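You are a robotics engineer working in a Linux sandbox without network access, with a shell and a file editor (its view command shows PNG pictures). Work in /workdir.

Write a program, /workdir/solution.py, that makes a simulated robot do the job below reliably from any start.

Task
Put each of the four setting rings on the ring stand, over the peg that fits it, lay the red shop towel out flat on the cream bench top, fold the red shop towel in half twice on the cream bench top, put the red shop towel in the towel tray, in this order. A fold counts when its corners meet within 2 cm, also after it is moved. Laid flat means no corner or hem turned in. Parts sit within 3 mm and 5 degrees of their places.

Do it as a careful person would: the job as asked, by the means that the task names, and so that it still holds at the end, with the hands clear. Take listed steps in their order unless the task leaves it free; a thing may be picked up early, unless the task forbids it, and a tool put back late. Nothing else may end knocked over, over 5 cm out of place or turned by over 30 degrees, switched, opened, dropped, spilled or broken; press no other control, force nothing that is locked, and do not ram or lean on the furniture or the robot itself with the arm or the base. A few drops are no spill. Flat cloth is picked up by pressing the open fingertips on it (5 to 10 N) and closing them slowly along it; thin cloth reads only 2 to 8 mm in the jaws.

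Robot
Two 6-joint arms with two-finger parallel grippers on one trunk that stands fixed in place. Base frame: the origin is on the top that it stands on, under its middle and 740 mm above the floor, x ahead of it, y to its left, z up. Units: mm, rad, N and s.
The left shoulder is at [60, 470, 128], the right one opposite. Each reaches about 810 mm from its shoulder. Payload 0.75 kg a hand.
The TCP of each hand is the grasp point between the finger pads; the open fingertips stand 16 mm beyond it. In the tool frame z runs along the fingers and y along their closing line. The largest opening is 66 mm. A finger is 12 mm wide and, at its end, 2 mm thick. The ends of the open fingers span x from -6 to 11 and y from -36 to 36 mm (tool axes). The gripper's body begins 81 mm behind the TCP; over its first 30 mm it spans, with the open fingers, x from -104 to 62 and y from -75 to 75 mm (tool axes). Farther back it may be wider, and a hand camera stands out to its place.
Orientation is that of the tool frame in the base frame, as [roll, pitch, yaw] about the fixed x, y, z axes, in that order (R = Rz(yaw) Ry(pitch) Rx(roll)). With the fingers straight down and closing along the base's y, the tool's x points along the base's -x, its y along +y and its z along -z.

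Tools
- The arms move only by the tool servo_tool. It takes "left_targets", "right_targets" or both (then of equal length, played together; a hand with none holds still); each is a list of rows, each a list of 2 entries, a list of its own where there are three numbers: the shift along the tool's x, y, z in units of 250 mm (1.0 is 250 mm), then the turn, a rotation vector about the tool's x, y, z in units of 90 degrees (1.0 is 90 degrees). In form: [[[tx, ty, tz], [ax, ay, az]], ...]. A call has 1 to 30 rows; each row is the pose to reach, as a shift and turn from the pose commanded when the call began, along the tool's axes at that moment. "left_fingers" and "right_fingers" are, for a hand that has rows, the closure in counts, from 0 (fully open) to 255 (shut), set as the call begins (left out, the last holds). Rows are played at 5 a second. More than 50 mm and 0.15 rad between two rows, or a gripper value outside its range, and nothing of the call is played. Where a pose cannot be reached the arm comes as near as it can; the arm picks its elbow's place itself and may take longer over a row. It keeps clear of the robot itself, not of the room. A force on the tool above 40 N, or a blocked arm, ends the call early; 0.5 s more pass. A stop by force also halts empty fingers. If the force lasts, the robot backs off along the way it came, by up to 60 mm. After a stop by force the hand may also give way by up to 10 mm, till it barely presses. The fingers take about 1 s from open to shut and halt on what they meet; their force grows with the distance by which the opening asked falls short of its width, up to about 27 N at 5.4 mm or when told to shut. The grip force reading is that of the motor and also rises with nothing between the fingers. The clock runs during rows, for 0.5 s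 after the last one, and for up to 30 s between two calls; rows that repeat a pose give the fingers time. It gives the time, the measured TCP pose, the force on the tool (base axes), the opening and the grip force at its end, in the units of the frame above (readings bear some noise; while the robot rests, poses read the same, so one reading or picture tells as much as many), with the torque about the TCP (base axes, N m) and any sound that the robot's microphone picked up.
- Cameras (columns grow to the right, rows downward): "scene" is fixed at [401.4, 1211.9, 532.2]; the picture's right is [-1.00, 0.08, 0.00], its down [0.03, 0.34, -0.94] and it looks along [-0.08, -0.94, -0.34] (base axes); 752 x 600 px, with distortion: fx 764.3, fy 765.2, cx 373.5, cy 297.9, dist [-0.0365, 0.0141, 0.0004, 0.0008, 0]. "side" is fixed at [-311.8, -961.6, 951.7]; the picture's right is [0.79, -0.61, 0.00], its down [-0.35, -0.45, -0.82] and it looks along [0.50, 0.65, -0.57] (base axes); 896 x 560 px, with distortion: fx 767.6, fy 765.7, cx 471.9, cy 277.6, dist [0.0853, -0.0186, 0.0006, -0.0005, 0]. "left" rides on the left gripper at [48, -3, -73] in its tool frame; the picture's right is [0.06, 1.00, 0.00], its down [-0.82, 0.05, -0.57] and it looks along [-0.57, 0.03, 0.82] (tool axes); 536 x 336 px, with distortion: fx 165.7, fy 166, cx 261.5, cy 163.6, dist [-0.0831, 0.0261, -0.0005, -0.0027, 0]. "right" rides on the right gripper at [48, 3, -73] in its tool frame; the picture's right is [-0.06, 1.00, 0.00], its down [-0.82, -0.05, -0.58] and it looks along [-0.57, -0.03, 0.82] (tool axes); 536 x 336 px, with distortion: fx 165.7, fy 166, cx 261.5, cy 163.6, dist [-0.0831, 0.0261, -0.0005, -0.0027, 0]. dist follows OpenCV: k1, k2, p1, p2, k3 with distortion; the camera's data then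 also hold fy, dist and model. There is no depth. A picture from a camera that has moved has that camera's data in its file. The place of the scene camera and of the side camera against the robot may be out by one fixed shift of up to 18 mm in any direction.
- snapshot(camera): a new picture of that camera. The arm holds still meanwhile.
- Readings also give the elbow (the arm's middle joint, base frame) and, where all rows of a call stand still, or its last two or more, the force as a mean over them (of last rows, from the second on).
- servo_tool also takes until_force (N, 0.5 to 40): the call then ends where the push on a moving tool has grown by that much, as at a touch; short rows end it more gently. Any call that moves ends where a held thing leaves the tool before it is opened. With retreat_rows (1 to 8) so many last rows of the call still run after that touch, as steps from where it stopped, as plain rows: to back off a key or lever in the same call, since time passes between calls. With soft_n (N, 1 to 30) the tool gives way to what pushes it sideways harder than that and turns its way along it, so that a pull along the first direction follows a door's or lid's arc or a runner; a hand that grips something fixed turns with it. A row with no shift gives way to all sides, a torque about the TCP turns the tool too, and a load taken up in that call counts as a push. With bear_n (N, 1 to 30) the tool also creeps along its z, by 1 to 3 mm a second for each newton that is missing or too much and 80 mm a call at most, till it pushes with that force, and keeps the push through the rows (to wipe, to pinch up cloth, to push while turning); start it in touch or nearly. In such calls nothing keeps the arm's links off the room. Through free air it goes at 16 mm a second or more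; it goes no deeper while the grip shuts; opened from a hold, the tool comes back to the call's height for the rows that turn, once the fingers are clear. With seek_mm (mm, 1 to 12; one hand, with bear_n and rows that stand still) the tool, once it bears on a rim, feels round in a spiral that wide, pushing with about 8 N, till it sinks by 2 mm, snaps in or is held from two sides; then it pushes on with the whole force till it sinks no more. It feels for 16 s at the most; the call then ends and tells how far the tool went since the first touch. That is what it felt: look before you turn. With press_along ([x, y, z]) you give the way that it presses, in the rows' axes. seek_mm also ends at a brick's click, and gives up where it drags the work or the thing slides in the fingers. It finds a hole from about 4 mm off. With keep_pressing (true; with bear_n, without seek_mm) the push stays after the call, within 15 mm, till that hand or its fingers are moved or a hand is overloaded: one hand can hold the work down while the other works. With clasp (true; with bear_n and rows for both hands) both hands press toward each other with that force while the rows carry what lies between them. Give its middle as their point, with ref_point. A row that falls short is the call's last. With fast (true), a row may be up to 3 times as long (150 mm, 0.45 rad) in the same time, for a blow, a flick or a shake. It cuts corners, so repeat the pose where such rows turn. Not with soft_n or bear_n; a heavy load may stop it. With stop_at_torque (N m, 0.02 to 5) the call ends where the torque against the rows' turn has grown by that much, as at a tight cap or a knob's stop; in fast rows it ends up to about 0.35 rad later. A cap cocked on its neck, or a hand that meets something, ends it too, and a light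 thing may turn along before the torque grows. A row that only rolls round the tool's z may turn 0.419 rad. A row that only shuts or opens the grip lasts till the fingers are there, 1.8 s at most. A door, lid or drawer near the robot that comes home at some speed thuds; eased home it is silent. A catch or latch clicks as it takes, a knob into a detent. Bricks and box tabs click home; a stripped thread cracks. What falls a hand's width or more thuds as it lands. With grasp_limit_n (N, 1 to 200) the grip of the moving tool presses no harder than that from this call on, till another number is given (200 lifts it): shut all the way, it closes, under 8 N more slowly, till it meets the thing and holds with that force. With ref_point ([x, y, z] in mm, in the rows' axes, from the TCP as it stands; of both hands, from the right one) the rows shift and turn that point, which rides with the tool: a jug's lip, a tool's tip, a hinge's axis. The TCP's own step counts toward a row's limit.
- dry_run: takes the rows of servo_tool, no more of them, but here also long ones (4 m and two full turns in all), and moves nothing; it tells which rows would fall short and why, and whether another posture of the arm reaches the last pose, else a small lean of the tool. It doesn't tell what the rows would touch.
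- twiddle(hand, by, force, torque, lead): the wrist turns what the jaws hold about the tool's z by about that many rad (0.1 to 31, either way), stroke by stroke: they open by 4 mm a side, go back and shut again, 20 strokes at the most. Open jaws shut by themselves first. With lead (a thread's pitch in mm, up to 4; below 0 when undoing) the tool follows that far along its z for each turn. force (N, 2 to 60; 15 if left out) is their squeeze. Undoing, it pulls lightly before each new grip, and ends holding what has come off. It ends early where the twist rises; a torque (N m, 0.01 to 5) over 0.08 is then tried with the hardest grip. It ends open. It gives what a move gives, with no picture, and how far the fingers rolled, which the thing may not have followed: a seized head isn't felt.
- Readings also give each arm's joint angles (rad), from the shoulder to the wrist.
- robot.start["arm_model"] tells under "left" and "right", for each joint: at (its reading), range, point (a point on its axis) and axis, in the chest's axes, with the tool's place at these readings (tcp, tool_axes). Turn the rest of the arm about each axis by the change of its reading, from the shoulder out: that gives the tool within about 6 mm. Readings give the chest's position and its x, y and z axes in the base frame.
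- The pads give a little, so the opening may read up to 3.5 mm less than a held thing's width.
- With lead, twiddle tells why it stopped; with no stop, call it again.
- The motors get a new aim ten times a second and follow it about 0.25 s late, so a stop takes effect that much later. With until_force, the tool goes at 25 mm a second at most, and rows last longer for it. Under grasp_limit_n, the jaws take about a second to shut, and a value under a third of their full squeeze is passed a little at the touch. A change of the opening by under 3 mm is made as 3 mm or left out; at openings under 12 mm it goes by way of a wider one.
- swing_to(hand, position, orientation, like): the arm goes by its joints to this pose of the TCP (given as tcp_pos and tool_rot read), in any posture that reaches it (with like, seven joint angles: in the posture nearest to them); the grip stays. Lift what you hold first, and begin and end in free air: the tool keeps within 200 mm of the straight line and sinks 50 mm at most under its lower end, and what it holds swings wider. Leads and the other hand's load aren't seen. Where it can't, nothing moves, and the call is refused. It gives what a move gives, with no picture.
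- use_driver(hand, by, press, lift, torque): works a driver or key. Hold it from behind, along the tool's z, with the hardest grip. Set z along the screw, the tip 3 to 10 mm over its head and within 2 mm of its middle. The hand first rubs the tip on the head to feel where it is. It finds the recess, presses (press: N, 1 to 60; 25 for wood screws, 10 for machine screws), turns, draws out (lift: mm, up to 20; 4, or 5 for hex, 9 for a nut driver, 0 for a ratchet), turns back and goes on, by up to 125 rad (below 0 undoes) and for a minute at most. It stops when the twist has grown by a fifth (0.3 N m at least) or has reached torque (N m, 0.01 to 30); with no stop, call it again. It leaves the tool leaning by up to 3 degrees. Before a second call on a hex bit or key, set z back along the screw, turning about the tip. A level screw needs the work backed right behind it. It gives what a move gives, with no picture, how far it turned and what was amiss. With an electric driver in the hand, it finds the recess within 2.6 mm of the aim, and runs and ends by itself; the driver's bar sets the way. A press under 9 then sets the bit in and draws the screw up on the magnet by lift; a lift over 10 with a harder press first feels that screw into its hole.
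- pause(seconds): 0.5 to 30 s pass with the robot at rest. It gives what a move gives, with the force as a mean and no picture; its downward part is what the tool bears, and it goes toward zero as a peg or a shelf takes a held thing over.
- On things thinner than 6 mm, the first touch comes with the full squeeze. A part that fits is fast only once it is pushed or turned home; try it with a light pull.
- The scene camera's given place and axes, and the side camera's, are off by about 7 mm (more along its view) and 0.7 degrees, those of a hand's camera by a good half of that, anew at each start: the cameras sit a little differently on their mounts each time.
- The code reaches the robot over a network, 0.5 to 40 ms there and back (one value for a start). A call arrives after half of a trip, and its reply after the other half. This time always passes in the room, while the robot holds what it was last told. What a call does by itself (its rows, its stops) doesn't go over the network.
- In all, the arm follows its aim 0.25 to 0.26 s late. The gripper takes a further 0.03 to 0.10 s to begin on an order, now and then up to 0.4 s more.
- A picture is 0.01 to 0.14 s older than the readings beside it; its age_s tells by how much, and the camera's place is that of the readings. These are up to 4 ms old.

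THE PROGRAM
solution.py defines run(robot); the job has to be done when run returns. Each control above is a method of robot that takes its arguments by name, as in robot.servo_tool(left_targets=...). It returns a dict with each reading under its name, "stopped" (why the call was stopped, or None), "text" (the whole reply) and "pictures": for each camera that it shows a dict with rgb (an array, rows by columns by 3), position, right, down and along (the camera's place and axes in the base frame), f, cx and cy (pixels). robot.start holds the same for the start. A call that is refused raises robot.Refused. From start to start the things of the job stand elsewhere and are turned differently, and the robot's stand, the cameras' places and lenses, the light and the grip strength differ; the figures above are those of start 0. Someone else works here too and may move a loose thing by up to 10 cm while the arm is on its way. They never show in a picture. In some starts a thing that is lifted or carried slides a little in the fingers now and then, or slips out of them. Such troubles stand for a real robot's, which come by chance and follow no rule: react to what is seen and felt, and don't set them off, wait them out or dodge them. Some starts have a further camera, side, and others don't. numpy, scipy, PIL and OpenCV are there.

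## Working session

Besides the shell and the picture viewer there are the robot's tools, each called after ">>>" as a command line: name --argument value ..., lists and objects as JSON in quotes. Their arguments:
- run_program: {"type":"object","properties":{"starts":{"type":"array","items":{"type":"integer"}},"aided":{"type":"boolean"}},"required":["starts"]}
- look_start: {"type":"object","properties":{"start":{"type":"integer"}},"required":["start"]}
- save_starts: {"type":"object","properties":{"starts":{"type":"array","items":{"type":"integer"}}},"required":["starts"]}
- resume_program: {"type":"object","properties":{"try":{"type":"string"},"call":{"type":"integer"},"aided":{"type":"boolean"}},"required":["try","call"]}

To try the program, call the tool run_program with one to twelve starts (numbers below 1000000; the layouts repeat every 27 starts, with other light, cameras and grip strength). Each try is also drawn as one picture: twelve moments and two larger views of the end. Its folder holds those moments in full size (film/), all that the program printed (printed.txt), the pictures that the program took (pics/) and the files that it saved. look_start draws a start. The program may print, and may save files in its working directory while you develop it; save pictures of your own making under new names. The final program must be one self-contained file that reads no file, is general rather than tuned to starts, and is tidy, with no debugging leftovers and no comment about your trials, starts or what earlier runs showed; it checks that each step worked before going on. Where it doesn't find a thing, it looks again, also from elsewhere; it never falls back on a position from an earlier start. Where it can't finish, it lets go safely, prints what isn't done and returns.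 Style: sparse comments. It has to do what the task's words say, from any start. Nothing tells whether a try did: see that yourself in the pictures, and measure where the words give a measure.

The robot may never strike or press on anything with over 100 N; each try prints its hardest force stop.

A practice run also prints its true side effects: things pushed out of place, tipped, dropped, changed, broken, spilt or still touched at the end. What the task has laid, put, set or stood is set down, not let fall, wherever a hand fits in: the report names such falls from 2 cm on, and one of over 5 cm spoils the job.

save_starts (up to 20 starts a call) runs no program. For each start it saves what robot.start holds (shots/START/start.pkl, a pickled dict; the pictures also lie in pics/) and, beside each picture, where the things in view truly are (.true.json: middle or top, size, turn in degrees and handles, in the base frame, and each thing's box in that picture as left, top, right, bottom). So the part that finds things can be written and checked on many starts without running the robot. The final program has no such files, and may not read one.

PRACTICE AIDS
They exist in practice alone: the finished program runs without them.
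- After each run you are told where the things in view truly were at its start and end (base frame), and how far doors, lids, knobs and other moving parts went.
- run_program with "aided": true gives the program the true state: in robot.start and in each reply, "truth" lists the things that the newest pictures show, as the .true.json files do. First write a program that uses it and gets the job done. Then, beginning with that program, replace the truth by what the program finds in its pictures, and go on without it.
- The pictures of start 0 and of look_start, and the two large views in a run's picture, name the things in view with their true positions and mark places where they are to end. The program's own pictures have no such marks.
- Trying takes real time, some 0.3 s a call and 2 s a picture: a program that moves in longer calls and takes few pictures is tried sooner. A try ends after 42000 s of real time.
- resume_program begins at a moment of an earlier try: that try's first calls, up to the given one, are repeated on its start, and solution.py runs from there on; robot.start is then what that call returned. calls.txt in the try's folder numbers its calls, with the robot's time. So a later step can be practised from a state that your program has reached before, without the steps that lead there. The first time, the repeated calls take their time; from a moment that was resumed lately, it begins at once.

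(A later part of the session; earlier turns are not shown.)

View /tmp/m.png

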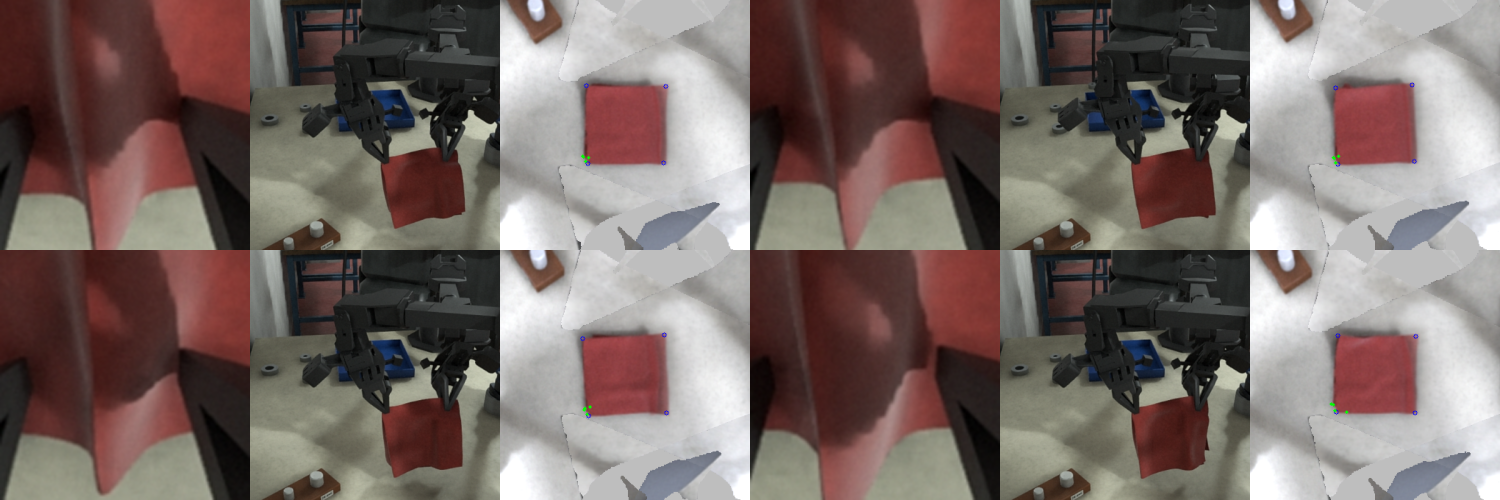

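```bash
cd /workdir && wc -l src/*.py dev/*.py dev/*.sh && cat src/f_towel.py
```

```text
   539 src/a_core.py
   116 src/b_calib.py
   317 src/c_scene.py
   344 src/d_rings.py
   160 src/e_shape.py
   591 src/f_towel.py
    45 src/g_job.py
    14 dev/bad.py
    14 dev/batch.py
    12 dev/build.py
    37 dev/chain.py
    28 dev/chain2.py
    17 dev/cz.py
   117 dev/dbg.py
    16 dev/dec.py
     8 dev/ed.py
    15 dev/f1.py
    19 dev/f1b.py
    35 dev/fake.py
    38 dev/fit.py
    27 dev/fit2.py
    24 dev/fr.py
     6 dev/k1.py
    26 dev/lay.py
    13 dev/layouts.py
    13 dev/lays.py
    51 dev/lib.py
    11 dev/mont.py
    35 dev/off.py
    19 dev/pinches.py
    21 dev/play.py
    33 dev/play2.py
    17 dev/raw.py
    18 dev/seq.py
    93 dev/sfm.py
    13 dev/shear.py
  2114 dev/sol.py
    11 dev/t1.py
    14 dev/t10.py
    15 dev/t11.py
    21 dev/t12.py
    16 dev/t13.py
    12 dev/t2.py
    14 dev/t3.py
    21 dev/t4.py
    25 dev/t5.py
    41 dev/t6.py
    30 dev/t7.py
    12 dev/t8.py
    10 dev/t9.py
    19 dev/trace.py
    29 dev/trans.py
    17 dev/trans2.py
     9 dev/unf.py
    29 dev/vis.py
     7 dev/x_c1.py
    19 dev/x_c10.py
    25 dev/x_c11.py
     8 dev/x_c12.py
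    11 dev/x_c2.py
    10 dev/x_c3.py
     8 dev/x_c4.py
    17 dev/x_c5.py
    17 dev/x_c6.py
     7 dev/x_c7.py
    17 dev/x_c8.py
    21 dev/x_c9.py
    16 dev/x_cal.py
    23 dev/x_e1.py
    15 dev/x_e10.py
    24 dev/x_e2.py
     5 dev/x_e3.py
    26 dev/x_e4.py
     3 dev/x_e5.py
    17 dev/x_e6.py
    16 dev/x_e7.py
    23 dev/x_e8.py
    35 dev/x_e9.py
    18 dev/x_f1.py
    14 dev/x_f2.py
    19 dev/x_f3.py
     4 dev/x_f4.py
    19 dev/x_f5.py
    12 dev/x_f6.py
     6 dev/x_full.py
    31 dev/x_k1.py
     8 dev/x_k2.py
    65 dev/x_l1.py
     7 dev/x_q.py
    13 dev/x_r1.py
     9 dev/x_r2.py
     9 dev/x_set.py
    31 dev/x_t1.py
    28 dev/x_tmp.py
    27 dev/x_w1.py
    16 dev/x_w2.py
    33 dev/xlib.py
   132 dev/xlib_old.py
     9 dev/zoom.py
     2 dev/go.sh
     2 dev/last.sh
     2 dev/r.sh
     6 dev/res.sh
     4 dev/see.sh
  6257 total
# ---------------------------------------------------------------- the towel

AHEAD, LEFT = np.eye(2)
SIGN = {"left": 1.0, "right": -1.0}
OTHER = {"left": "right", "right": "left"}
FACING = {h: -SIGN[h] * np.pi / 2 for h in HANDS}
EAR = 48.0
FAR = 520.0
ROUNDS = 20
NIP = dict(W1=44, F1=8, b1=1, t1=0.0, W2=50, Wn=50, F2=10, b2=3, t2=0.7, tf=0.0, near=18, far=12)


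class Towel:
    """Spreads the towel by its corners, then folds it by lifting each fold line and laying it down."""

    def __init__(self, rig, world):
        self.rig, self.world, self.arms = rig, world, rig.arms
        self.held, self.folds, self.stowed = set(), None, False

    @property
    def place(self):
        """The middle of the working area, beside the tray."""
        return np.array([280.0, max(35.0, self.world.tray[1] + 321.5)])

    @property
    def tray_hand(self):
        return min(HANDS, key=lambda h: self.arms[h].span(self.world.tray))

    # ---- looking

    def look(self, centre, hands=HANDS, back=215.0, height=225.0, z=2.0, within=np.inf):
        """The outline from beside and above; again from elsewhere if the fingers hide some of it."""
        views, x = [], centre[0]
        for _ in range(3):
            goals = {}
            for h in hands:
                point = np.array([np.clip(x, 150, 480), np.clip(centre[1] + SIGN[h] * back, -600, 600)])
                heading = FACING[h] if SIGN[h] * point[1] < 330 else self.arms[h].outward(centre)
                goals[h] = reaching(self.arms[h], at(point, height), attitude(heading, -0.45))
            self.rig.travel(goals, floor=CLEAR, widths={h: OPEN for h in hands})
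            views += [self.rig.look(h) for h in hands]
            shape = Shape(views, self.world, z)
            hidden = shape.hidden[shape.hidden[:, 0] < within, 0]
            if len(hidden) < 3:
                break
            x += 0.6 * (hidden[np.abs(hidden - x).argmax()] - x)
        return shape

    def look_closely(self, shape):
        """The outline again, with each corner seen from right above."""
        views = list(shape.views)
        for x in (-1, 1):
            spots = {h: shape.extreme(unit([x, SIGN[h]])) + [8 * x, 22 * SIGN[h]] for h in HANDS}
            self.rig.move({h: reaching(self.arms[h], at(p, 115), attitude(FACING[h], -0.1)) for h, p in spots.items()}, 42)
            views += [self.rig.look(h) for h in HANDS]
        shape = Shape(views, self.world)  #DBG
        dbg_blunt(shape)  #DBG
        return shape  #DBG
        return Shape(views, self.world)

    def search(self):
        self.park(HANDS)
        try:
            return Shape(survey(self.rig), self.world, 10.0)
        except Lost:
            return Shape(survey(self.rig, rise=-40), self.world, 10.0)

    def find(self, centre, **view):
        """Look where the towel should be, or else everywhere."""
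        try:
            shape = self.look(centre, **view)
            return shape if len(shape.hidden) < 40 else self.search()
        except Lost:
            return self.search()

    def park(self, hands):
        self.rig.travel({h: self.arms[h].rest for h in hands}, floor=CLEAR, rest=0)

    # ---- taking hold and letting go

    def room(self, T, width):
        return self.world.gap(carry(T, hand_points(width)), ["towel"]).min()

    def can_pinch(self, hand, T, width, other=None):
        return (self.arms[hand].reaches(T, 588) and self.room(T, width) > 7
                and (other is None or hand_gap(T, other) > 15))

    def single_pinch(self, hand, point, heading, width, turns=(0.0,)):
        """The most upright pose at that point with both fingertips level, and its cost."""
        arm, other = self.arms[hand], self.arms[OTHER[hand]].true if self.held else None
        options = [(2 * abs(lean) + abs(turn) + 0.15 * abs(wrap(heading + turn + flip - arm.outward(point))),
                    heading + turn + flip, lean)
                   for turn in turns for flip in (0, np.pi) for lean in (0, 0.12, -0.12, 0.25, -0.25, 0.4, 0.55, 0.7)]
        for cost, turned, lean in sorted(options):
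            T = tip_pose(at(point, 0), attitude(turned, lean))
            if self.can_pinch(hand, T, width, other):
                return cost, T
        return np.inf, None

    def pair_pinch(self, a, b, width, first=None):
        """Poses for both hands at two points, closing across the line between them; `first` stands upright at a."""
        options = []
        for points in [{h: a, OTHER[h]: b} for h in HANDS if first in (None, h)]:
            line = unit(points["right"] - points["left"])
            if line[1] > 0.45:
                continue
            choices = {}
            for h in HANDS:
                poses = [((5 if h == first else 1) * (abs(lean) + 3 * lean ** 2) + 0.2 * flip / np.pi,
                          tip_pose(at(points[h], 0), attitude(bearing(SIGN[h] * line) + flip, lean)))
                         for flip in (0, np.pi) for lean in (0, 0.1, -0.1, 0.2, -0.2, 0.3, -0.3, 0.4, -0.4, 0.5, 0.6)]
                choices[h] = [(cost + 0.01 * max(self.arms[h].stretch(T) - 570, 0), T)
                              for cost, T in poses if self.can_pinch(h, T, width)]
            options += [(c + d, A, B) for c, A in choices["left"] for d, B in choices["right"]]
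        for _, A, B in sorted(options, key=lambda option: option[0]):
            if hand_gap(A, B) > 18:
                return {"left": A, "right": B}
        return None

    def aside(self, hand, T):
        """The same attitude, higher and on that arm's own side."""
        return self.rig.raised(self.arms[hand], shifted(T, at(SIGN[hand] * 90 * LEFT, 0)), 110)

    def bear(self, widths, force, rows, slides=None, **options):
        """Push down while the fingers go to these widths and the hands slide that far."""
        down = unit(np.sum([-self.arms[h].true[2, :3] for h in widths], 0))
        paths = {h: [arm.joints(shifted(arm.tool(arm.command), at((k + 1) / rows * slides[h], 0) if slides else 0))
                     for k in range(rows)] for h, arm in self.arms.items() if h in widths}
        self.rig.send(paths, widths, bear_n=force, press_along=down.tolist(), **options)

    def hover(self, poses, width, high, force=5.0):
        rig, opening = self.rig, dict(zip(poses, np.broadcast_to(width, len(poses))))
        above = {h: rig.raised(self.arms[h], T, T[2, 3] + high + 40) for h, T in poses.items()}
        if len(poses) == 2:
            rig.travel({h: self.aside(h, T) for h, T in poses.items()}, floor=110, widths=opening, rest=0)
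            rig.move({h: [rig.raised(self.arms[h], T, 75), T] for h, T in above.items()}, rest=0)
        else:
            rig.travel(above, floor=CLEAR, widths=opening, rest=0)
        # a soft arm creeps outward as it presses
        rig.move({h: shifted(T, at((1 - 0.3 * force) * way(self.arms[h].outward(T[:3, 3])), high + 1))
                  for h, T in poses.items()}, step=6, rest=2)
        dbg_pinch('hover', rig, poses)  #DBG

    def gather(self, poses, width, force, high=3.0, least=1.5):
        """Press the open fingertips on the cloth and shut them along it."""
        rig, opening = self.rig, dict(zip(poses, np.broadcast_to(width, len(poses))))
        self.hover(poses, width, high, force)
        self.held |= set(poses)
        self.bear(opening, force, 8)
        dbg_pinch('pressed', rig, poses)  #DBG
        self.bear({h: 0 for h in poses}, force, 6)
        dbg_pinch('shut', rig, poses)  #DBG
        if min(self.arms[h].width for h in poses) < least:
            self.bear(opening, force, 4)
            self.withdraw(poses)
            raise Missed("the fingers didn't catch the towel")
        for h in poses:
            rig.get_in_step(h, shifted(poses[h], 14 * UP))

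    def withdraw(self, hands):
        self.held -= set(hands)
        rig, goals = self.rig, {}
        for h in hands:
            T = self.arms[h].true
            clear = shifted(T, 45 * unit(UP - T[:3, 2]))
            goals[h] = [rig.raised(self.arms[h], T, clear[2, 3]) if not self.arms[h].reaches(clear) else clear]
        rig.move(goals, step=10, rest=0)
        if len(goals) == 2:
            rig.move({h: self.aside(h, g[0]) for h, g in goals.items()}, rest=0)

    def release(self, hands, width=24.0):
        self.rig.grip({h: width for h in hands}, rows=4)
        self.withdraw(hands)

    def lowest(self, hand, xy, R):
        """How far down the fingertips can go there."""
        return next((z for z in (14.0, 35.0) if self.room(reaching(self.arms[hand], at(xy, z), R), 40) > 12), 58.0)

    def last_held(self, shape):
        return np.mean([self.arms[h].true[:2, 3] for h in self.held], 0) if self.held else shape.centre

    def let_go(self):
        """After trouble: lower what is still held and open both hands."""
        hands, goals = sorted(self.held), {}
        for h in hands:
            arm, point = self.arms[h], tip_of(self.arms[h].true)
            R = attitude(bearing(-arm.true[:2, 0]))
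            goals[h] = reaching(arm, at(point, min(point[2], self.lowest(h, point, R))), R)
        for step in (lambda: self.rig.move(goals, step=20), lambda: self.release(hands, 40)) if hands else ():
            try:
                step()
            except Trouble as trouble:
                dbg('TROUBLE in let_go', trouble)  #DBG
                self.rig.pause()
        self.held = set()

    def sweep(self, origins, attitudes, direction, path, step=20.0):
        """Carry the hands in step through distances along a direction and heights."""
        path = list(path)
        self.rig.move({h: [reaching(self.arms[h], at(p + s * direction, z), attitudes[h]) for s, z in path]
                       for h, p in origins.items()}, step=step)

    def abreast(self, x, apart):
        return {h: np.array([x, self.place[1] + SIGN[h] * apart / 2]) for h in HANDS}

    def lift_route(self, hand, goals, height, R, turn=0.0):
        """Up and over to the goals, the hands keeping their distance; this one turns so far and ends in attitude R."""
        arm = self.arms[hand]
        first = np.mean([tip_of(self.arms[h].true)[:2] for h in goals], 0)
        last, start = np.mean(list(goals.values()), 0), tip_of(arm.true)
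        spoke, unturned = start[:2] - first, pose(0, rot_z(-turn) @ R)
        swing = wrap(bearing(goals[hand] - last) - bearing(spoke))
        return [reaching(arm, at(first + t * (last - first) + rot_z(t * swing)[:2, :2] @ spoke, max(start[2], z * height)),
                         rot_z(t * turn) @ blend(arm.true, unturned, t)[:3, :3])
                for t, z in ((0.02, 0.25), (0.15, 0.55), (0.3, 0.75), (0.45, 0.87), (0.6, 0.94), (0.8, 0.98), (1, 1))]

    def hoist(self, origins, direction, path, turn):
        """Lift to the start of a path, turning the hands as nearly by `turn` as the rest of it allows."""
        starts = {h: p + path[0][0] * direction for h, p in origins.items()}
        choices = {h: [] for h in starts}
        for h, off, lean in itertools.product(starts, np.arange(-21, 22) * 0.3, (0.0, 0.3, 0.55)):
            arm = self.arms[h]
            if abs(turn + off) > 4.8:
                continue
            R = attitude(bearing(-arm.true[:2, 0]) + turn + off, lean, FACING[h])
            route = self.lift_route(h, starts, path[0][1], R, turn + off)
            route += [reaching(arm, at(origins[h] + s * direction, max(z, 58)), R) for s, z in path[1:]]
            if arm.can_follow([arm.true] + route[1:]) and min(self.room(T, 10) for T in route[1:]) > 8:
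                twist = abs(off) if len(starts) == 2 else abs(wrap(off)) + 0.05 * abs(turn + off)
                choices[h].append((twist + lean, R, route))
        for choice in sorted(itertools.product(*choices.values()), key=lambda c: sum(hand[0] for hand in c))[:400]:
            costs, attitudes, routes = zip(*choice)
            if len(routes) == 1 or min(map(hand_gap, *routes)) > 12:
                dbg('  hoist', turn, np.array(costs))  #DBG
                self.rig.move({h: route[:1 - len(path)] for h, route in zip(starts, routes)}, step=25)
                return dict(zip(starts, attitudes))
        raise Trouble("no room to lift the towel")

    def between(self):
        return tip_of(self.arms["left"].true) - tip_of(self.arms["right"].true)

    def hoist_abreast(self, x, direction, path):
        """Lift with both hands, the line between them along y; gives their attitudes and their distance."""
        apart, turn = norm(self.between()), wrap(np.pi / 2 - bearing(self.between()))
        return self.hoist(self.abreast(x, apart), direction, path, turn), apart

    def fling(self, ends, attitudes, direction, path, low=None):
        """Land the towel with a swing, as a hem that comes straight down tucks under; then draw it out."""
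        self.rig.pause(1.0)
        self.rig.follow({h: [self.arms[h].joints(reaching(self.arms[h], at(p + s * direction, z), attitudes[h]))
                             for s, z in path[1:]] for h, p in ends.items()}, fast=True)
< truncated lines 358-421 >
..., shape, attempt):
        """Hang the towel by two opposite corners and lay it down again, its hems trailing."""
        holder, out = self.take_outermost(shape, attempt)
        self.trail(holder, out)
        free = OTHER[holder]
        for attempt in range(4):
            shape = self.look(self.place + [60, 0], [free], 190, within=FAR - 130)
            try:
                self.take(self.tip_grips(free, shape, shape.extreme(-AHEAD), attempt, self.arms[holder].true[:2, 3]))
                break
            except Missed:
                if attempt == 3:
                    raise
        attitudes, _ = self.hoist_abreast(470.0, AHEAD, swing(230) + [(0, 0)])
        apart = self.stretch()
        dbg_snap('hang2')  #DBG
        self.fling(self.abreast(470.0, apart), attitudes, AHEAD, swing(230))
        self.release(HANDS, 40)

    def hem_grips(self, shape, suspect, width, inset, ear):
        """Poses near both ends of what looks most like a hem, and its way out."""
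        def merit(hem):
            return min(hem.length, SIDE) - 3 * hem.bow - 40 * max(hem.out @ suspect, 0) + 20 * abs(hem.out[0])

        for hem in sorted(shape.straights(), key=merit, reverse=True):
            spots = np.array([hem.point(s, inset) for s in np.linspace(ear, hem.length - ear, 80)])
            spots = spots[shape.depth(spots - width / 2 * hem.out) > 12]
            poses = self.pair_pinch(spots[0], spots[-1], width) if len(spots) > 50 else None
            dbg('  hem', hem.start, 'length', hem.length, 'bow', hem.bow, 'out', hem.out, merit(hem), poses is not None)  #DBG
            if poses is not None:
                return poses, hem.out
        return None, None

    def lay_by_hem(self, poses, out, width, inset):
        """Lift the towel by one hem and draw it out with that hem first; gives the way it went."""
        self.gather(poses, width, 8)
        direction = AHEAD * np.sign(across(out) @ self.between()[:2])
        end, path = 512.0 if direction[0] > 0 else 155.0, swing(SIDE - inset - 15)
        attitudes, apart = self.hoist_abreast(end, direction, path + [(0, 0)])
        dbg_snap('hang3')  #DBG
        self.fling(self.abreast(end, apart), attitudes, direction, path, 9)
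        self.smooth_off(width, direction)
        return direction

    def fingertip(self, hand, start, slide, heading, width=0.0):
        """A pose at `start` from which the hand can slide that far."""
        end = max(start, start + slide, key=lambda p: norm(p - self.place))
        T = self.single_pinch(hand, end, heading, width, (0.0, 0.4, -0.4, 0.8, -0.8))[1]
        if T is None:
            raise Trouble("a corner of the towel is out of reach")
        return shifted(T, at(start - end, 0))

    def drag(self, slides, width, force):
        """Press the fingertips on the cloth and slide it along."""
        opening, rows = {h: width for h in slides}, int(max(map(norm, slides.values())) / 7) + 3
        self.bear(opening, force, 6)
        self.bear(opening, force, rows, {h: slide + 4 * unit(slide) for h, slide in slides.items()})

    def untuck(self, shape, k):
        """Draw a turned-in corner out from under a fingertip, which unrolls it."""
        box = shape.box()
        tip, out = box[k], unit(box[k] - box[k - 2])
        hand = "left" if out[1] > 0 else "right"
        inside = 2 * np.argmax(shape.depth(tip - np.arange(60)[:, None] * out) > 0.5) + 30
        pull = -min(inside + 35, 115) * out
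        end = np.clip(shape.centre + pull, self.place - [35, 35], self.place + [110, 55])
        lead = end - pull - shape.centre
        poses = {hand: self.fingertip(hand, tip - inside * out, lead, bearing(across(out))),
                 OTHER[hand]: self.fingertip(OTHER[hand], box[k - 2] + 85 * out, lead + pull, bearing(out), 50)}
        dbg('OP untuck%d' % norm(corners()[:, :2] - tip).argmin(), inside, lead)  #DBG
        self.hover(poses, 0, 5)
        if norm(lead) > 8:
            self.drag({h: lead for h in HANDS}, 0, 5)
            self.rig.move({h: shifted(arm.true, 20 * UP) for h, arm in self.arms.items()}, step=10)
            self.rig.move({h: shifted(T, at(lead, 6)) for h, T in poses.items()}, step=6)
        self.bear({hand: 0}, 1, 7, keep_pressing=True)
        dbg_pinch('nip0', self.rig, poses)  #DBG
        self.drag({OTHER[hand]: pull}, 50, 12)
        dbg_pinch('nip1', self.rig, poses)  #DBG
        self.withdraw(HANDS)
        return end

    def square(self, shape):
        """Slide two opposite corners to where they belong."""
        middle = shape.corners.mean(0)
        centre, outs = np.clip(middle, self.place - [25, 12], self.place + [110, 25]), np.sign(shape.corners - middle)
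        slides = centre + (SIDE / 2 + 2) * outs - shape.corners
        spots = shape.corners - 24 * unit(shape.corners - middle)
        k = np.sum((slides * outs).reshape(2, 2, 2), (0, 2)).argmax()
        ends = dict(zip(HANDS, sorted((k, k + 2), key=lambda j: -outs[j, 1])))
        dbg('OP square', slides[list(ends.values())].round().tolist())  #DBG
        self.hover({h: self.fingertip(h, spots[j], slides[j], self.arms[h].outward(spots[j])) for h, j in ends.items()}, 0, 4)
        self.drag({h: slides[j] for h, j in ends.items()}, 0, 5)
        return centre

    def tidy(self, shape):
        """Work on the corners of an open towel; gives its outline and whether it now lies flat and square."""
        squared, untucked = 0, False
        for step in range(10):
            shape = self.look_closely(shape)
            blunt, skewed = shape.blunt(), abs(shape.skew()) > 4.5 or abs(shape.side(AHEAD).out[1]) > 0.045
            if blunt.max() < SHARP and shape.is_folded(0) and (not skewed or squared > 2):
                return shape, True
            if step == 9 or squared and shape.area < 0.93:
                return shape, False
            untucked = not untucked and (blunt.max() >= SHARP or squared > 1 and not shape.is_folded(0))
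            squared = 0 if untucked else squared + 1
            centre = self.untuck(shape, blunt.argmax()) if untucked else self.square(shape)
            dbg_keep(self, 'tidy')  #DBG
            shape = self.look(centre)

    def spread(self, shape):
        """Gives the towel's outline once it lies flat."""
        suspect, centre, misses, stalls, best = np.zeros(2), shape.centre, 0, 0, 0.0
        for attempt in range(ROUNDS):
            dbg('spread', attempt, 'area', shape.area, shape.measure())  #DBG
            if shape.area > 0.94 and abs(shape.side(AHEAD).out[1]) < 0.35:
                shape = self.tidy_corners(shape)
                if shape.blunt().max() > SHARP:
                    suspect = 2 * unit(shape.corners[shape.blunt().argmax()] - shape.centre)
                elif shape.is_folded(0):
                    return shape
            stalls, best = (0, shape.area) if shape.area > best + 0.04 else (stalls + 1, best)
            width = 38 + 6 * min(misses, 2)
            inset = width / 2 + 4
            poses, out = None, None
            if shape.area > 0.45 and stalls < (4 if shape.area > 0.85 else 1):
                poses, out = self.hem_grips(shape, suspect, width, inset, 20 + 7 * (misses % 3))
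            try:
                if np.mean(self.over_tray(shape.inside) > 0) > 0.2:
                    self.fetch(shape)
                    centre, best = self.place + [140, 0], 0.0
                elif poses is not None:
                    dbg('  lay', 'plain', out)  #DBG
                    suspect = self.lay_by_hem(poses, out, width, inset)
                    centre = self.place + [60 + 75 * suspect[0], 0]
                else:
                    self.unfurl(shape, misses)
                    suspect, centre, best = AHEAD, self.place + [100, 0], 0.0
                misses = 0
            except Trouble as trouble:
                dbg('TROUBLE', trouble)  #DBG
                misses += isinstance(trouble, Missed)
                stalls -= isinstance(trouble, Missed) and misses < 3
                centre = self.last_held(shape)
                self.let_go()
            dbg_keep(self, 'spread')  #DBG
            shape = self.inspect(centre, 0)
        raise Trouble("the towel doesn't lie flat")

    # ---- folding

    def pinch_fold(self, ends, width, force, high, least, first=None):
        poses = self.pair_pinch(*ends, np.max(width), first)
        if poses is None:
            raise Trouble("the fold line is out of reach")
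        self.gather(poses, width, force, high, least)
        return poses

    def lay_down(self, starts, attitudes, direction, travel, tilts):
        """Bring a hanging fold down; fingers that point along the trailing cloth keep its layers from shifting."""
        def station(hand, s, z, share):
            arm, point = self.arms[hand], starts[hand] + s * direction
            home = -way(arm.outward(point))
            # the wrist passes its straight posture only in the arm's own plane
            axis = at(across(home if home @ direction > 0.9 else direction), 0)
            return reaching(arm, at(point, z), rot(share * tilts[hand] * axis) @ attitudes[hand])

        self.rig.move({h: [station(h, *place) for place in drape(travel)] for h in HANDS}, step=20)
        dbg_snap('down')  #DBG
        self.release(HANDS)

    def first_fold(self, shape, misses):
        ends = [shape.side(d * LEFT).middle(16) + NIP['b1'] * AHEAD for d in (1, -1)]
        self.pinch_fold(ends, NIP['W1'] + 4 * misses, NIP['F1'] + misses, 3, 1.0)
        attitudes, apart = self.hoist_abreast(105.0, AHEAD, [(0, 170), (120, 70), (250, 12)])
        dbg_snap('hang4')  #DBG
        self.lay_down(self.abreast(105.0, apart), attitudes, AHEAD, 250, {h: NIP['t1'] for h in HANDS})
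        return self.place + 10 * AHEAD

    def second_fold(self, shape, misses):
        hand, edge, crease = self.tray_hand, shape.side(-AHEAD), shape.side(AHEAD)
        direction = unit(edge.point(edge.length - 25, 0) - edge.point(25, 0))
        inward, near = across(direction), edge.middle(NIP['near']) - NIP['b2'] * direction
        ends = near, near + inward * ((crease.middle(NIP['far']) - near) @ inward)
        widths = np.array([NIP['Wn'] if h == hand else NIP['W2'] for h in HANDS])
        poses = self.pinch_fold(ends, widths + 4 * misses, NIP['F2'] + misses, 4, 1.5, hand)
        attitudes = {h: T[:3, :3] for h, T in poses.items()}
        shift = (self.place[1] - near[1]) * LEFT
        starts = {h: tip_of(T)[:2] + shift - 205 * direction for h, T in poses.items()}
        self.rig.move({h: self.lift_route(h, starts, 170, attitudes[h]) for h in HANDS}, step=25)
        dbg_snap('hang5', 'side')  #DBG
        self.lay_down(starts, attitudes, direction, 205, {hand: NIP['t2'], OTHER[hand]: NIP['tf']})
        return shape.centre + shift - 70 * direction

    # ---- the tray

    def check_tray(self):
        rig, world, hand = self.rig, self.world, self.tray_hand
        rig.make_room(hand)
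        rig.travel({hand: look_pose(self.arms[hand], at(world.tray, 0), 230)}, floor=CLEAR, widths={hand: OPEN})
        place, agree, share = fit_outline([rig.look(hand)], tray_outline, world.tray, (5, 5, 0.1), (14, 7, 3))
        dbg('tray', place - world.tray, agree, share)  #DBG
        if agree > 15 and share > 0.4:
            world.tray = place
        elif "tray" in look_around(rig, world):
            raise Lost("can't find the towel tray")

    def over_tray(self, xy):
        """How far inside the tray's rim."""
        return -box_gap(at(xy, 0), self.world.tray, TRAY_HALF, 1e3)

    def stow(self, shape, misses):
        """Take the folded towel by its last crease and draw it over the rim into the tray."""
        self.check_tray()
        hand, tray, crease, width = self.tray_hand, self.world.tray, shape.side(-LEFT), 28 + 3 * misses
        T = self.single_pinch(hand, crease.middle(3 + misses), bearing(crease.along), width)[1]
        if T is None:
            raise Trouble("the folded towel is out of reach")
        # a narrow bite with the outer finger on the bench doesn't pull the top layer back
        first = tip_of(T)[:2]
        self.gather({hand: tip_pose(at(first, 0), rot(0.25 * at(crease.along, 0)) @ T[:3, :3])}, width, 7, 6)
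        dbg_snap('pinched')  #DBG
        direction = max(way(tray[2] + np.arange(4) * np.pi / 2), key=lambda d: d @ crease.out)
        R = rot_z(bearing(direction) - bearing(crease.out)) @ attitude(bearing(-T[:2, 0]))
        rim = tray[:2] - (TRAY_HALF[0] + 25) * direction
        self.rig.move({hand: [reaching(self.arms[hand], at(first + t * (rim - first), z), blend(T, pose(0, R), t)[:3, :3])
                              for t, z in ((0.2, 45), (0.6, 68), (1, 75))]}, step=14)
        self.sweep({hand: tray[:2]}, {hand: R}, direction, [(-20, 75), (30, 50), (76, 20)], 14)
        self.release([hand])
        return tray[:2]

    def fetch(self, shape):
        """Take the towel off the tray again."""
        hand, inside = self.tray_hand, self.over_tray(shape.inside)
        best = np.minimum(shape.depth(shape.inside[::9]), np.abs(inside[::9]) - 20).argmax()
        spot = shape.inside[::9][best]
        heading = self.arms[hand].outward(spot)
        self.park([OTHER[hand]])
        self.gather({hand: reaching(self.arms[hand], at(spot, 4), attitude(heading))}, 50, 9, 14)
        self.trail(hand, AHEAD)
        self.release([hand], 40)

    # ---- step by step

    def inspect(self, centre, folds):
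        if self.over_tray(centre) > -30:
            self.park([OTHER[self.tray_hand]])
            return self.find(centre, hands=[self.tray_hand], back=15, z=9)
        return self.find(centre, back=195, height=170, z=5) if folds >= 2 else self.find(centre)

    def finish(self):
        """After each step the outline tells whether to go on, to try again or to begin anew."""
        shape, misses = self.search(), 0
        for _ in range(20):
            if self.folds is None:
                shape, self.folds, misses = self.spread(shape), 0, 0
                dbg_stage(self, 'flat', shape)  #DBG
            try:
                centre = (self.first_fold, self.second_fold, self.stow)[self.folds](shape, misses)
                aim, misses = self.folds + 1, misses + 1
            except Trouble as trouble:
                dbg('TROUBLE', trouble)  #DBG
                centre = self.last_held(shape)
                aim, misses = self.folds, misses + 1
                self.let_go()
            shape = self.inspect(centre, aim)
            dbg_stage(self, 'step%d' % aim, shape)  #DBG
            inside = self.over_tray(shape.rim)
            if self.folds == 2 and shape.is_folded(2) and inside.min() > 0:
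                self.stowed = True
                return
            if self.folds < 2 and aim > self.folds and shape.is_folded(aim):
                self.folds, misses = aim, 0
            elif misses > 3 or inside.max() > 0 or not shape.is_folded(self.folds):
                self.folds = None
        raise Trouble("the towel doesn't stay neatly folded")
```

```bash
cd /workdir && cat dev/x_l1.py && cat src/g_job.py && cat dev/go.sh dev/build.py dev/ed.py
```

```text
def I(v): return str(np.round(v).astype(int).tolist()).replace(' ','')
def stack(tag,o,d):
    STATE['robot'].snapshot(camera='right'); C=corners()[o]; a=C[:,:2]@d; b=C[:,:2]@across(d)
    dbg('RESULT',tag,'long',I(a.mean()-a),'side',I(b-b.mean()),'z',I(C[:,2]),'MAX %.0f'%norm(C[:,None,:2]-C[:,:2]).max())
def lay(T,starts,attitudes,direction,path,tilts,step=20):
    def station(hand, s, z, share):
        arm, point = T.arms[hand], starts[hand] + s * direction
        home = -way(arm.outward(point))
        axis = at(across(home if home @ direction > 0.9 else direction), 0)
        return reaching(arm, at(point, z+(NIP.get('dz',0) if hand=='left' and z>30 else 0)), rot(share * tilts[hand] * axis) @ attitudes[hand])
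    T.rig.move({h: [station(h, *place) for place in path] for h in starts}, step=step)
def order():
    P=corners(); k=np.argsort(P[:,1]); (rn,rf),(ln,lf)=[sorted(j,key=lambda k:P[k,0]) for j in (k[:2],k[2:])]; return [rn,rf,lf,ln]
P2=dict(S1=[(0,160,.5),(110,130,.8),(190,95,1),(260,50,1),(305,14,.6)],S2=[(0,158,.5),(70,134,.8),(130,95,1),(200,45,1),(235,14,.6)],V0=[(0,152,.5),(51,125,.8),(119,72,1),(189,42,1),(205,14,.6)],
 V1=[(0,140,.5),(30,112,.7),(150,100,1),(220,72,1),(280,42,1),(305,14,.6)],
 V3=[(0,140,.5),(40,100,.7),(150,85,1),(230,55,1),(285,30,1),(305,14,.6)],
 V4=[(0,140,.5),(50,80,.7),(100,110,1),(150,75,1),(190,95,1),(250,55,1),(305,14,.6)])
P1=dict(V0=drape(250),V1=[(0,145,.5),(30,115,.7),(160,103,1),(240,72,1),(300,42,1),(330,14,.6)],V3=[(0,145,.5),(40,100,.7),(150,85,1),(230,55,1),(285,30,1),(305,14,.6)])
def first(T,shape,lays,o):
    ends = [shape.side(d * LEFT).middle(16) + NIP['b1'] * AHEAD for d in (1, -1)]
    T.pinch_fold(ends, NIP['W1'], NIP['F1'], 3, 1.0)
    attitudes, apart = T.hoist_abreast(105.0, AHEAD, [(0, 170), (120, 70), (250, 12)]); starts=T.abreast(105.0, apart)
    dbg('RESULT w',[a.width for a in T.arms.values()])
    for n,(v,t) in enumerate(lays):
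        if n: lay(T,starts,attitudes,AHEAD,[(200,120,0),(120,170,0),(0,170,0)],{h:0 for h in HANDS},30)
        stack('  hang',o,AHEAD); lay(T,starts,attitudes,AHEAD,P1[v],{h:t for h in HANDS}); stack('F1 %s %s'%(v,t),o,AHEAD)
    T.release(HANDS); stack('F1 released',o,AHEAD); return T.place + (P1[v][-1][0]-240) * AHEAD
def second(T,shape,lays,o):
    hand, edge, crease = T.tray_hand, shape.side(-AHEAD), shape.side(AHEAD)
    direction = unit(edge.point(edge.length - 25, 0) - edge.point(25, 0))
    inward, near = across(direction), edge.middle(NIP['near']) - NIP['b2'] * direction
    ends = near, near + inward * ((crease.middle(NIP['far']) - near) @ inward)
    widths = np.array([NIP['Wn'] if h == hand else NIP['W2'] for h in HANDS])
    if NIP.get('one'):
        poses={hand:T.single_pinch(hand,near,bearing(inward),NIP['Wn'])[1]}; T.park([OTHER[hand]]); T.gather(poses,NIP['Wn'],NIP['F2'],4)
    else: poses = T.pinch_fold(ends, widths, NIP['F2'], 4, 1.5, hand)
    stack('  shut %s'%[a.width for a in T.arms.values()],o,direction)
    for hs,up,w,z in NIP.get('again',[]):
        hs=[dict(l='left',r='right')[c] for c in hs]
        if up: T.rig.move({h:shifted(P,up*UP) for h,P in poses.items()},step=10)
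        T.rig.grip({h:w for h in hs},rows=3); T.rig.move({h:shifted(poses[h],z*UP) for h in hs},step=8)
        dbg_hand('open','right',tip_of(T.arms['right'].true),60,3); T.rig.grip({h:0 for h in hs})
        stack('  again %s z%.1f'%([a.width for a in T.arms.values()],tip_of(T.arms[hs[0]].true)[2]),o,direction)
    attitudes = {h: P[:3, :3] for h, P in poses.items()}
    shift = (T.place[1] - near[1]) * LEFT
    starts = {h: tip_of(P)[:2] + shift - 205 * direction for h, P in poses.items()}
    T.rig.move({h: T.lift_route(h, starts, 170, attitudes[h]) for h in poses}, step=25)
    dbg('RESULT w',[a.width for a in T.arms.values()]); dbg_snap('hang5','side')
    for n,(v,t,step) in enumerate(lays):
        if isinstance(v,list):
            for p in v:
                if p=='press': T.bear({h:0 for h in HANDS},3,5); stack('  pressed %s'%[a.width for a in T.arms.values()],o,direction); [T.rig.get_in_step(h,shifted(a.true,10*UP)) for h,a in T.arms.items()]; continue
                lay(T,starts,attitudes,direction,[p],{hand:t[0],OTHER[hand]:t[1]},step); stack('  at %s'%(p,),o,direction)

            v='S1'; continue
        if n: lay(T,starts,attitudes,direction,[(190,120,0),(120,170,0),(0,170,0)],{h:0 for h in HANDS},30)
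        stack('  hang',o,direction); lay(T,starts,attitudes,direction,P2[v],{hand:t,OTHER[hand]:0},step); stack('F2 %s %s'%(v,t),o,direction)
    dbg_snap('down'); T.release(list(poses)); stack('F2 released',o,direction); return shape.centre + shift + (P2[v][-1][0]-275) * direction
def run0(robot):
    v=NEXT(); T=load(robot,v.pop('ck')); o=v.get('o') or order()
    s=T.look_closely(T.look(T.place)) if 'o' not in v else Shape([T.rig.look(h) for h in HANDS],T.world); stack('  before',o,-LEFT)
    for op in v['ops']:
        if isinstance(op,dict): NIP.update(op)
        elif op==3: s=T.inspect(T.stow(s,0),3); stack('stowed',o,-LEFT)
        else: s=T.inspect((first,second)[op[0]-1](T,s,op[1:],o),op[0]); dbg_stage(T,'step%d'%op[0],s)


# ---------------------------------------------------------------- the job

def get_bearings(rig, world):
    for rise in (0, -40, 30):
        views = survey(rig, rise)
        if calibrate(rig.arms, views):
            missing = world.read(views)
            dbg('missing', missing)  #DBG
            if not {"bench", "tray", "stand"} & set(missing):
                return
    raise Trouble("can't make out the bench, the ring stand and the towel tray")


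def left_undone(world, towel):
    steps = [("the %s ring on its peg" % name, i in world.seated) for i, name in enumerate(RINGS)]
    steps += [("the towel laid flat", towel.folds is not None), ("the towel folded twice", towel.folds == 2),
              ("the towel in the tray", towel.stowed)]
    return [step for step, done in steps if not done]


def run(robot):
    robot = dbg_begin(robot)  #DBG
    rig = Rig(robot)
    world = World(rig.arms)
    rings, towel = Rings(rig, world), Towel(rig, world)

    def work():
        get_bearings(rig, world)
        rings.seat_all()
        dbg_keep(towel, 'rings', rings)  #DBG
        rings.move_aside(at(towel.place - [10, 0], 0), np.array([280, 235]))
        dbg_keep(towel, 'aside', rings)  #DBG
        towel.finish()

    for step in (work, rings.free_hand, towel.let_go, rings.put_back, lambda: towel.park(HANDS)):
        try:
            step()
        except Trouble as trouble:
            dbg('FAILED', trouble)  #DBG
            print("Stopped:", trouble)
    undone = left_undone(world, towel)
    dbg_end(world, rings, undone)  #DBG
    print("Not done: " + ", ".join(undone) if undone else "Done.")
#!/bin/bash
cd /workdir/dev; cat xlib.py $1 > /tmp/x.py; python3 build.py /tmp/x.py; cd /tmp; python3 -c "import sys; sys.path.insert(0,'/workdir'); import solution"
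import sys,glob,re
final='--final' in sys.argv
extra=[a for a in sys.argv[1:] if not a.startswith('--')]
src=''.join(open(f).read() for f in sorted(glob.glob('/workdir/src/[a-y]_*.py')))
if final:
    src=''.join(l for l in src.splitlines(True) if '#DBG' not in l)
    src=src.rstrip()+'\n'
else:
    src=src.replace('import itertools\n',"import sys; sys.path.insert(0,'/workdir/dev')\nfrom dbg import *\nimport itertools\n",1)
    open('/workdir/dev/sol.py','w').write(src)
    for e in extra: src+='\n'+open(e).read()
open('/workdir/solution.py','w').write(src)
def sub(p,pairs):
    s=open(p).read()
    for a,b in pairs:
        assert s.count(a)==1,(s.count(a),a); s=s.replace(a,b)
    open(p,'w').write(s)
def cut(p,a,b,new):
    s=open(p).read(); i=s.index(a); j=s.index(b,i); open(p,'w').write(s[:i]+new+s[j:])
A,E,F='src/a_core.py','src/e_shape.py','src/f_towel.py'
```

```bash
cd /workdir && sed -n 215,290p src/f_towel.py
```

```text
                for t, z in ((0.02, 0.25), (0.15, 0.55), (0.3, 0.75), (0.45, 0.87), (0.6, 0.94), (0.8, 0.98), (1, 1))]

    def hoist(self, origins, direction, path, turn):
        """Lift to the start of a path, turning the hands as nearly by `turn` as the rest of it allows."""
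        starts = {h: p + path[0][0] * direction for h, p in origins.items()}
        choices = {h: [] for h in starts}
        for h, off, lean in itertools.product(starts, np.arange(-21, 22) * 0.3, (0.0, 0.3, 0.55)):
            arm = self.arms[h]
            if abs(turn + off) > 4.8:
                continue
            R = attitude(bearing(-arm.true[:2, 0]) + turn + off, lean, FACING[h])
            route = self.lift_route(h, starts, path[0][1], R, turn + off)
            route += [reaching(arm, at(origins[h] + s * direction, max(z, 58)), R) for s, z in path[1:]]
            if arm.can_follow([arm.true] + route[1:]) and min(self.room(T, 10) for T in route[1:]) > 8:
                twist = abs(off) if len(starts) == 2 else abs(wrap(off)) + 0.05 * abs(turn + off)
                choices[h].append((twist + lean, R, route))
        for choice in sorted(itertools.product(*choices.values()), key=lambda c: sum(hand[0] for hand in c))[:400]:
            costs, attitudes, routes = zip(*choice)
            if len(routes) == 1 or min(map(hand_gap, *routes)) > 12:
                dbg('  hoist', turn, np.array(costs))  #DBG
                self.rig.move({h: route[:1 - len(path)] for h, route in zip(starts, routes)}, step=25)
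                return dict(zip(starts, attitudes))
        raise Trouble("no room to lift the towel")

    def between(self):
        return tip_of(self.arms["left"].true) - tip_of(self.arms["right"].true)

    def hoist_abreast(self, x, direction, path):
        """Lift with both hands, the line between them along y; gives their attitudes and their distance."""
        apart, turn = norm(self.between()), wrap(np.pi / 2 - bearing(self.between()))
        return self.hoist(self.abreast(x, apart), direction, path, turn), apart

    def fling(self, ends, attitudes, direction, path, low=None):
        """Land the towel with a swing, as a hem that comes straight down tucks under; then draw it out."""
        self.rig.pause(1.0)
        self.rig.follow({h: [self.arms[h].joints(reaching(self.arms[h], at(p + s * direction, z), attitudes[h]))
                             for s, z in path[1:]] for h, p in ends.items()}, fast=True)
        dbg('  flung', len(path), [tip_of(self.arms[h].true).round() for h in ends], STATE['t'] - STATE['t0'])  #DBG
        dbg_snap('flung')  #DBG
        low = low or max(self.lowest(h, ends[h], attitudes[h]) for h in ends)
        self.sweep(ends, attitudes, direction, [(-20, max(low, 36)), (0, low)], 25)

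    def stretch(self):
        """Draw the hands apart until the towel is taut between them."""
        for _ in range(8):
            before = norm(self.between())
            if before > 300:
                break
            self.rig.move({h: shifted(arm.true, at(12 * SIGN[h] * LEFT, 0)) for h, arm in self.arms.items()}, step=6)
            dbg('  stretch', '-', before, norm(self.between()), [a.force for a in self.arms.values()])  #DBG
            if norm(self.between()) - before < 14:
                break
        return norm(self.between()) - 6

    def smooth_off(self, width, direction):
        """Open on the bench, which flattens the pinch, and draw the slack out from behind it."""
        opening = {h: width + 2 for h in HANDS}
        self.bear({h: 0 for h in HANDS}, 5, 5)
        self.bear(opening, 5, 5)
        self.bear(opening, 4, 6, {h: 26 * direction + 5 * SIGN[h] * LEFT for h in HANDS})
        self.withdraw(HANDS)

    # ---- spreading

    def tip_grips(self, hand, shape, tip, attempt, toward=None):
        """Ways to pinch the hem beside a tip; after two misses, with one finger on the bench."""
        for turn, (extra, ear) in itertools.product((1, -1), enumerate((EAR, EAR + 22, EAR + 52))):
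            width = 44 + 10 * (attempt % 2)
            depth, spot, out = shape.beside(tip, turn, ear + width / 2 - 22, width)
            if attempt < 2:
                cost, T = self.single_pinch(hand, spot, bearing(out), width, (0.0, 0.25, -0.25))
            else:
                cost, T = self.single_pinch(hand, spot + 6 * out, bearing(across(out)), width, (0.0, 0.4, -0.4))
            cost += 1.5 * extra + 0.2 * max(9 - depth, 0) + (0 if toward is None else 0.015 * norm(spot - toward))
            if T is not None:
                yield cost, hand, T, width, out
```

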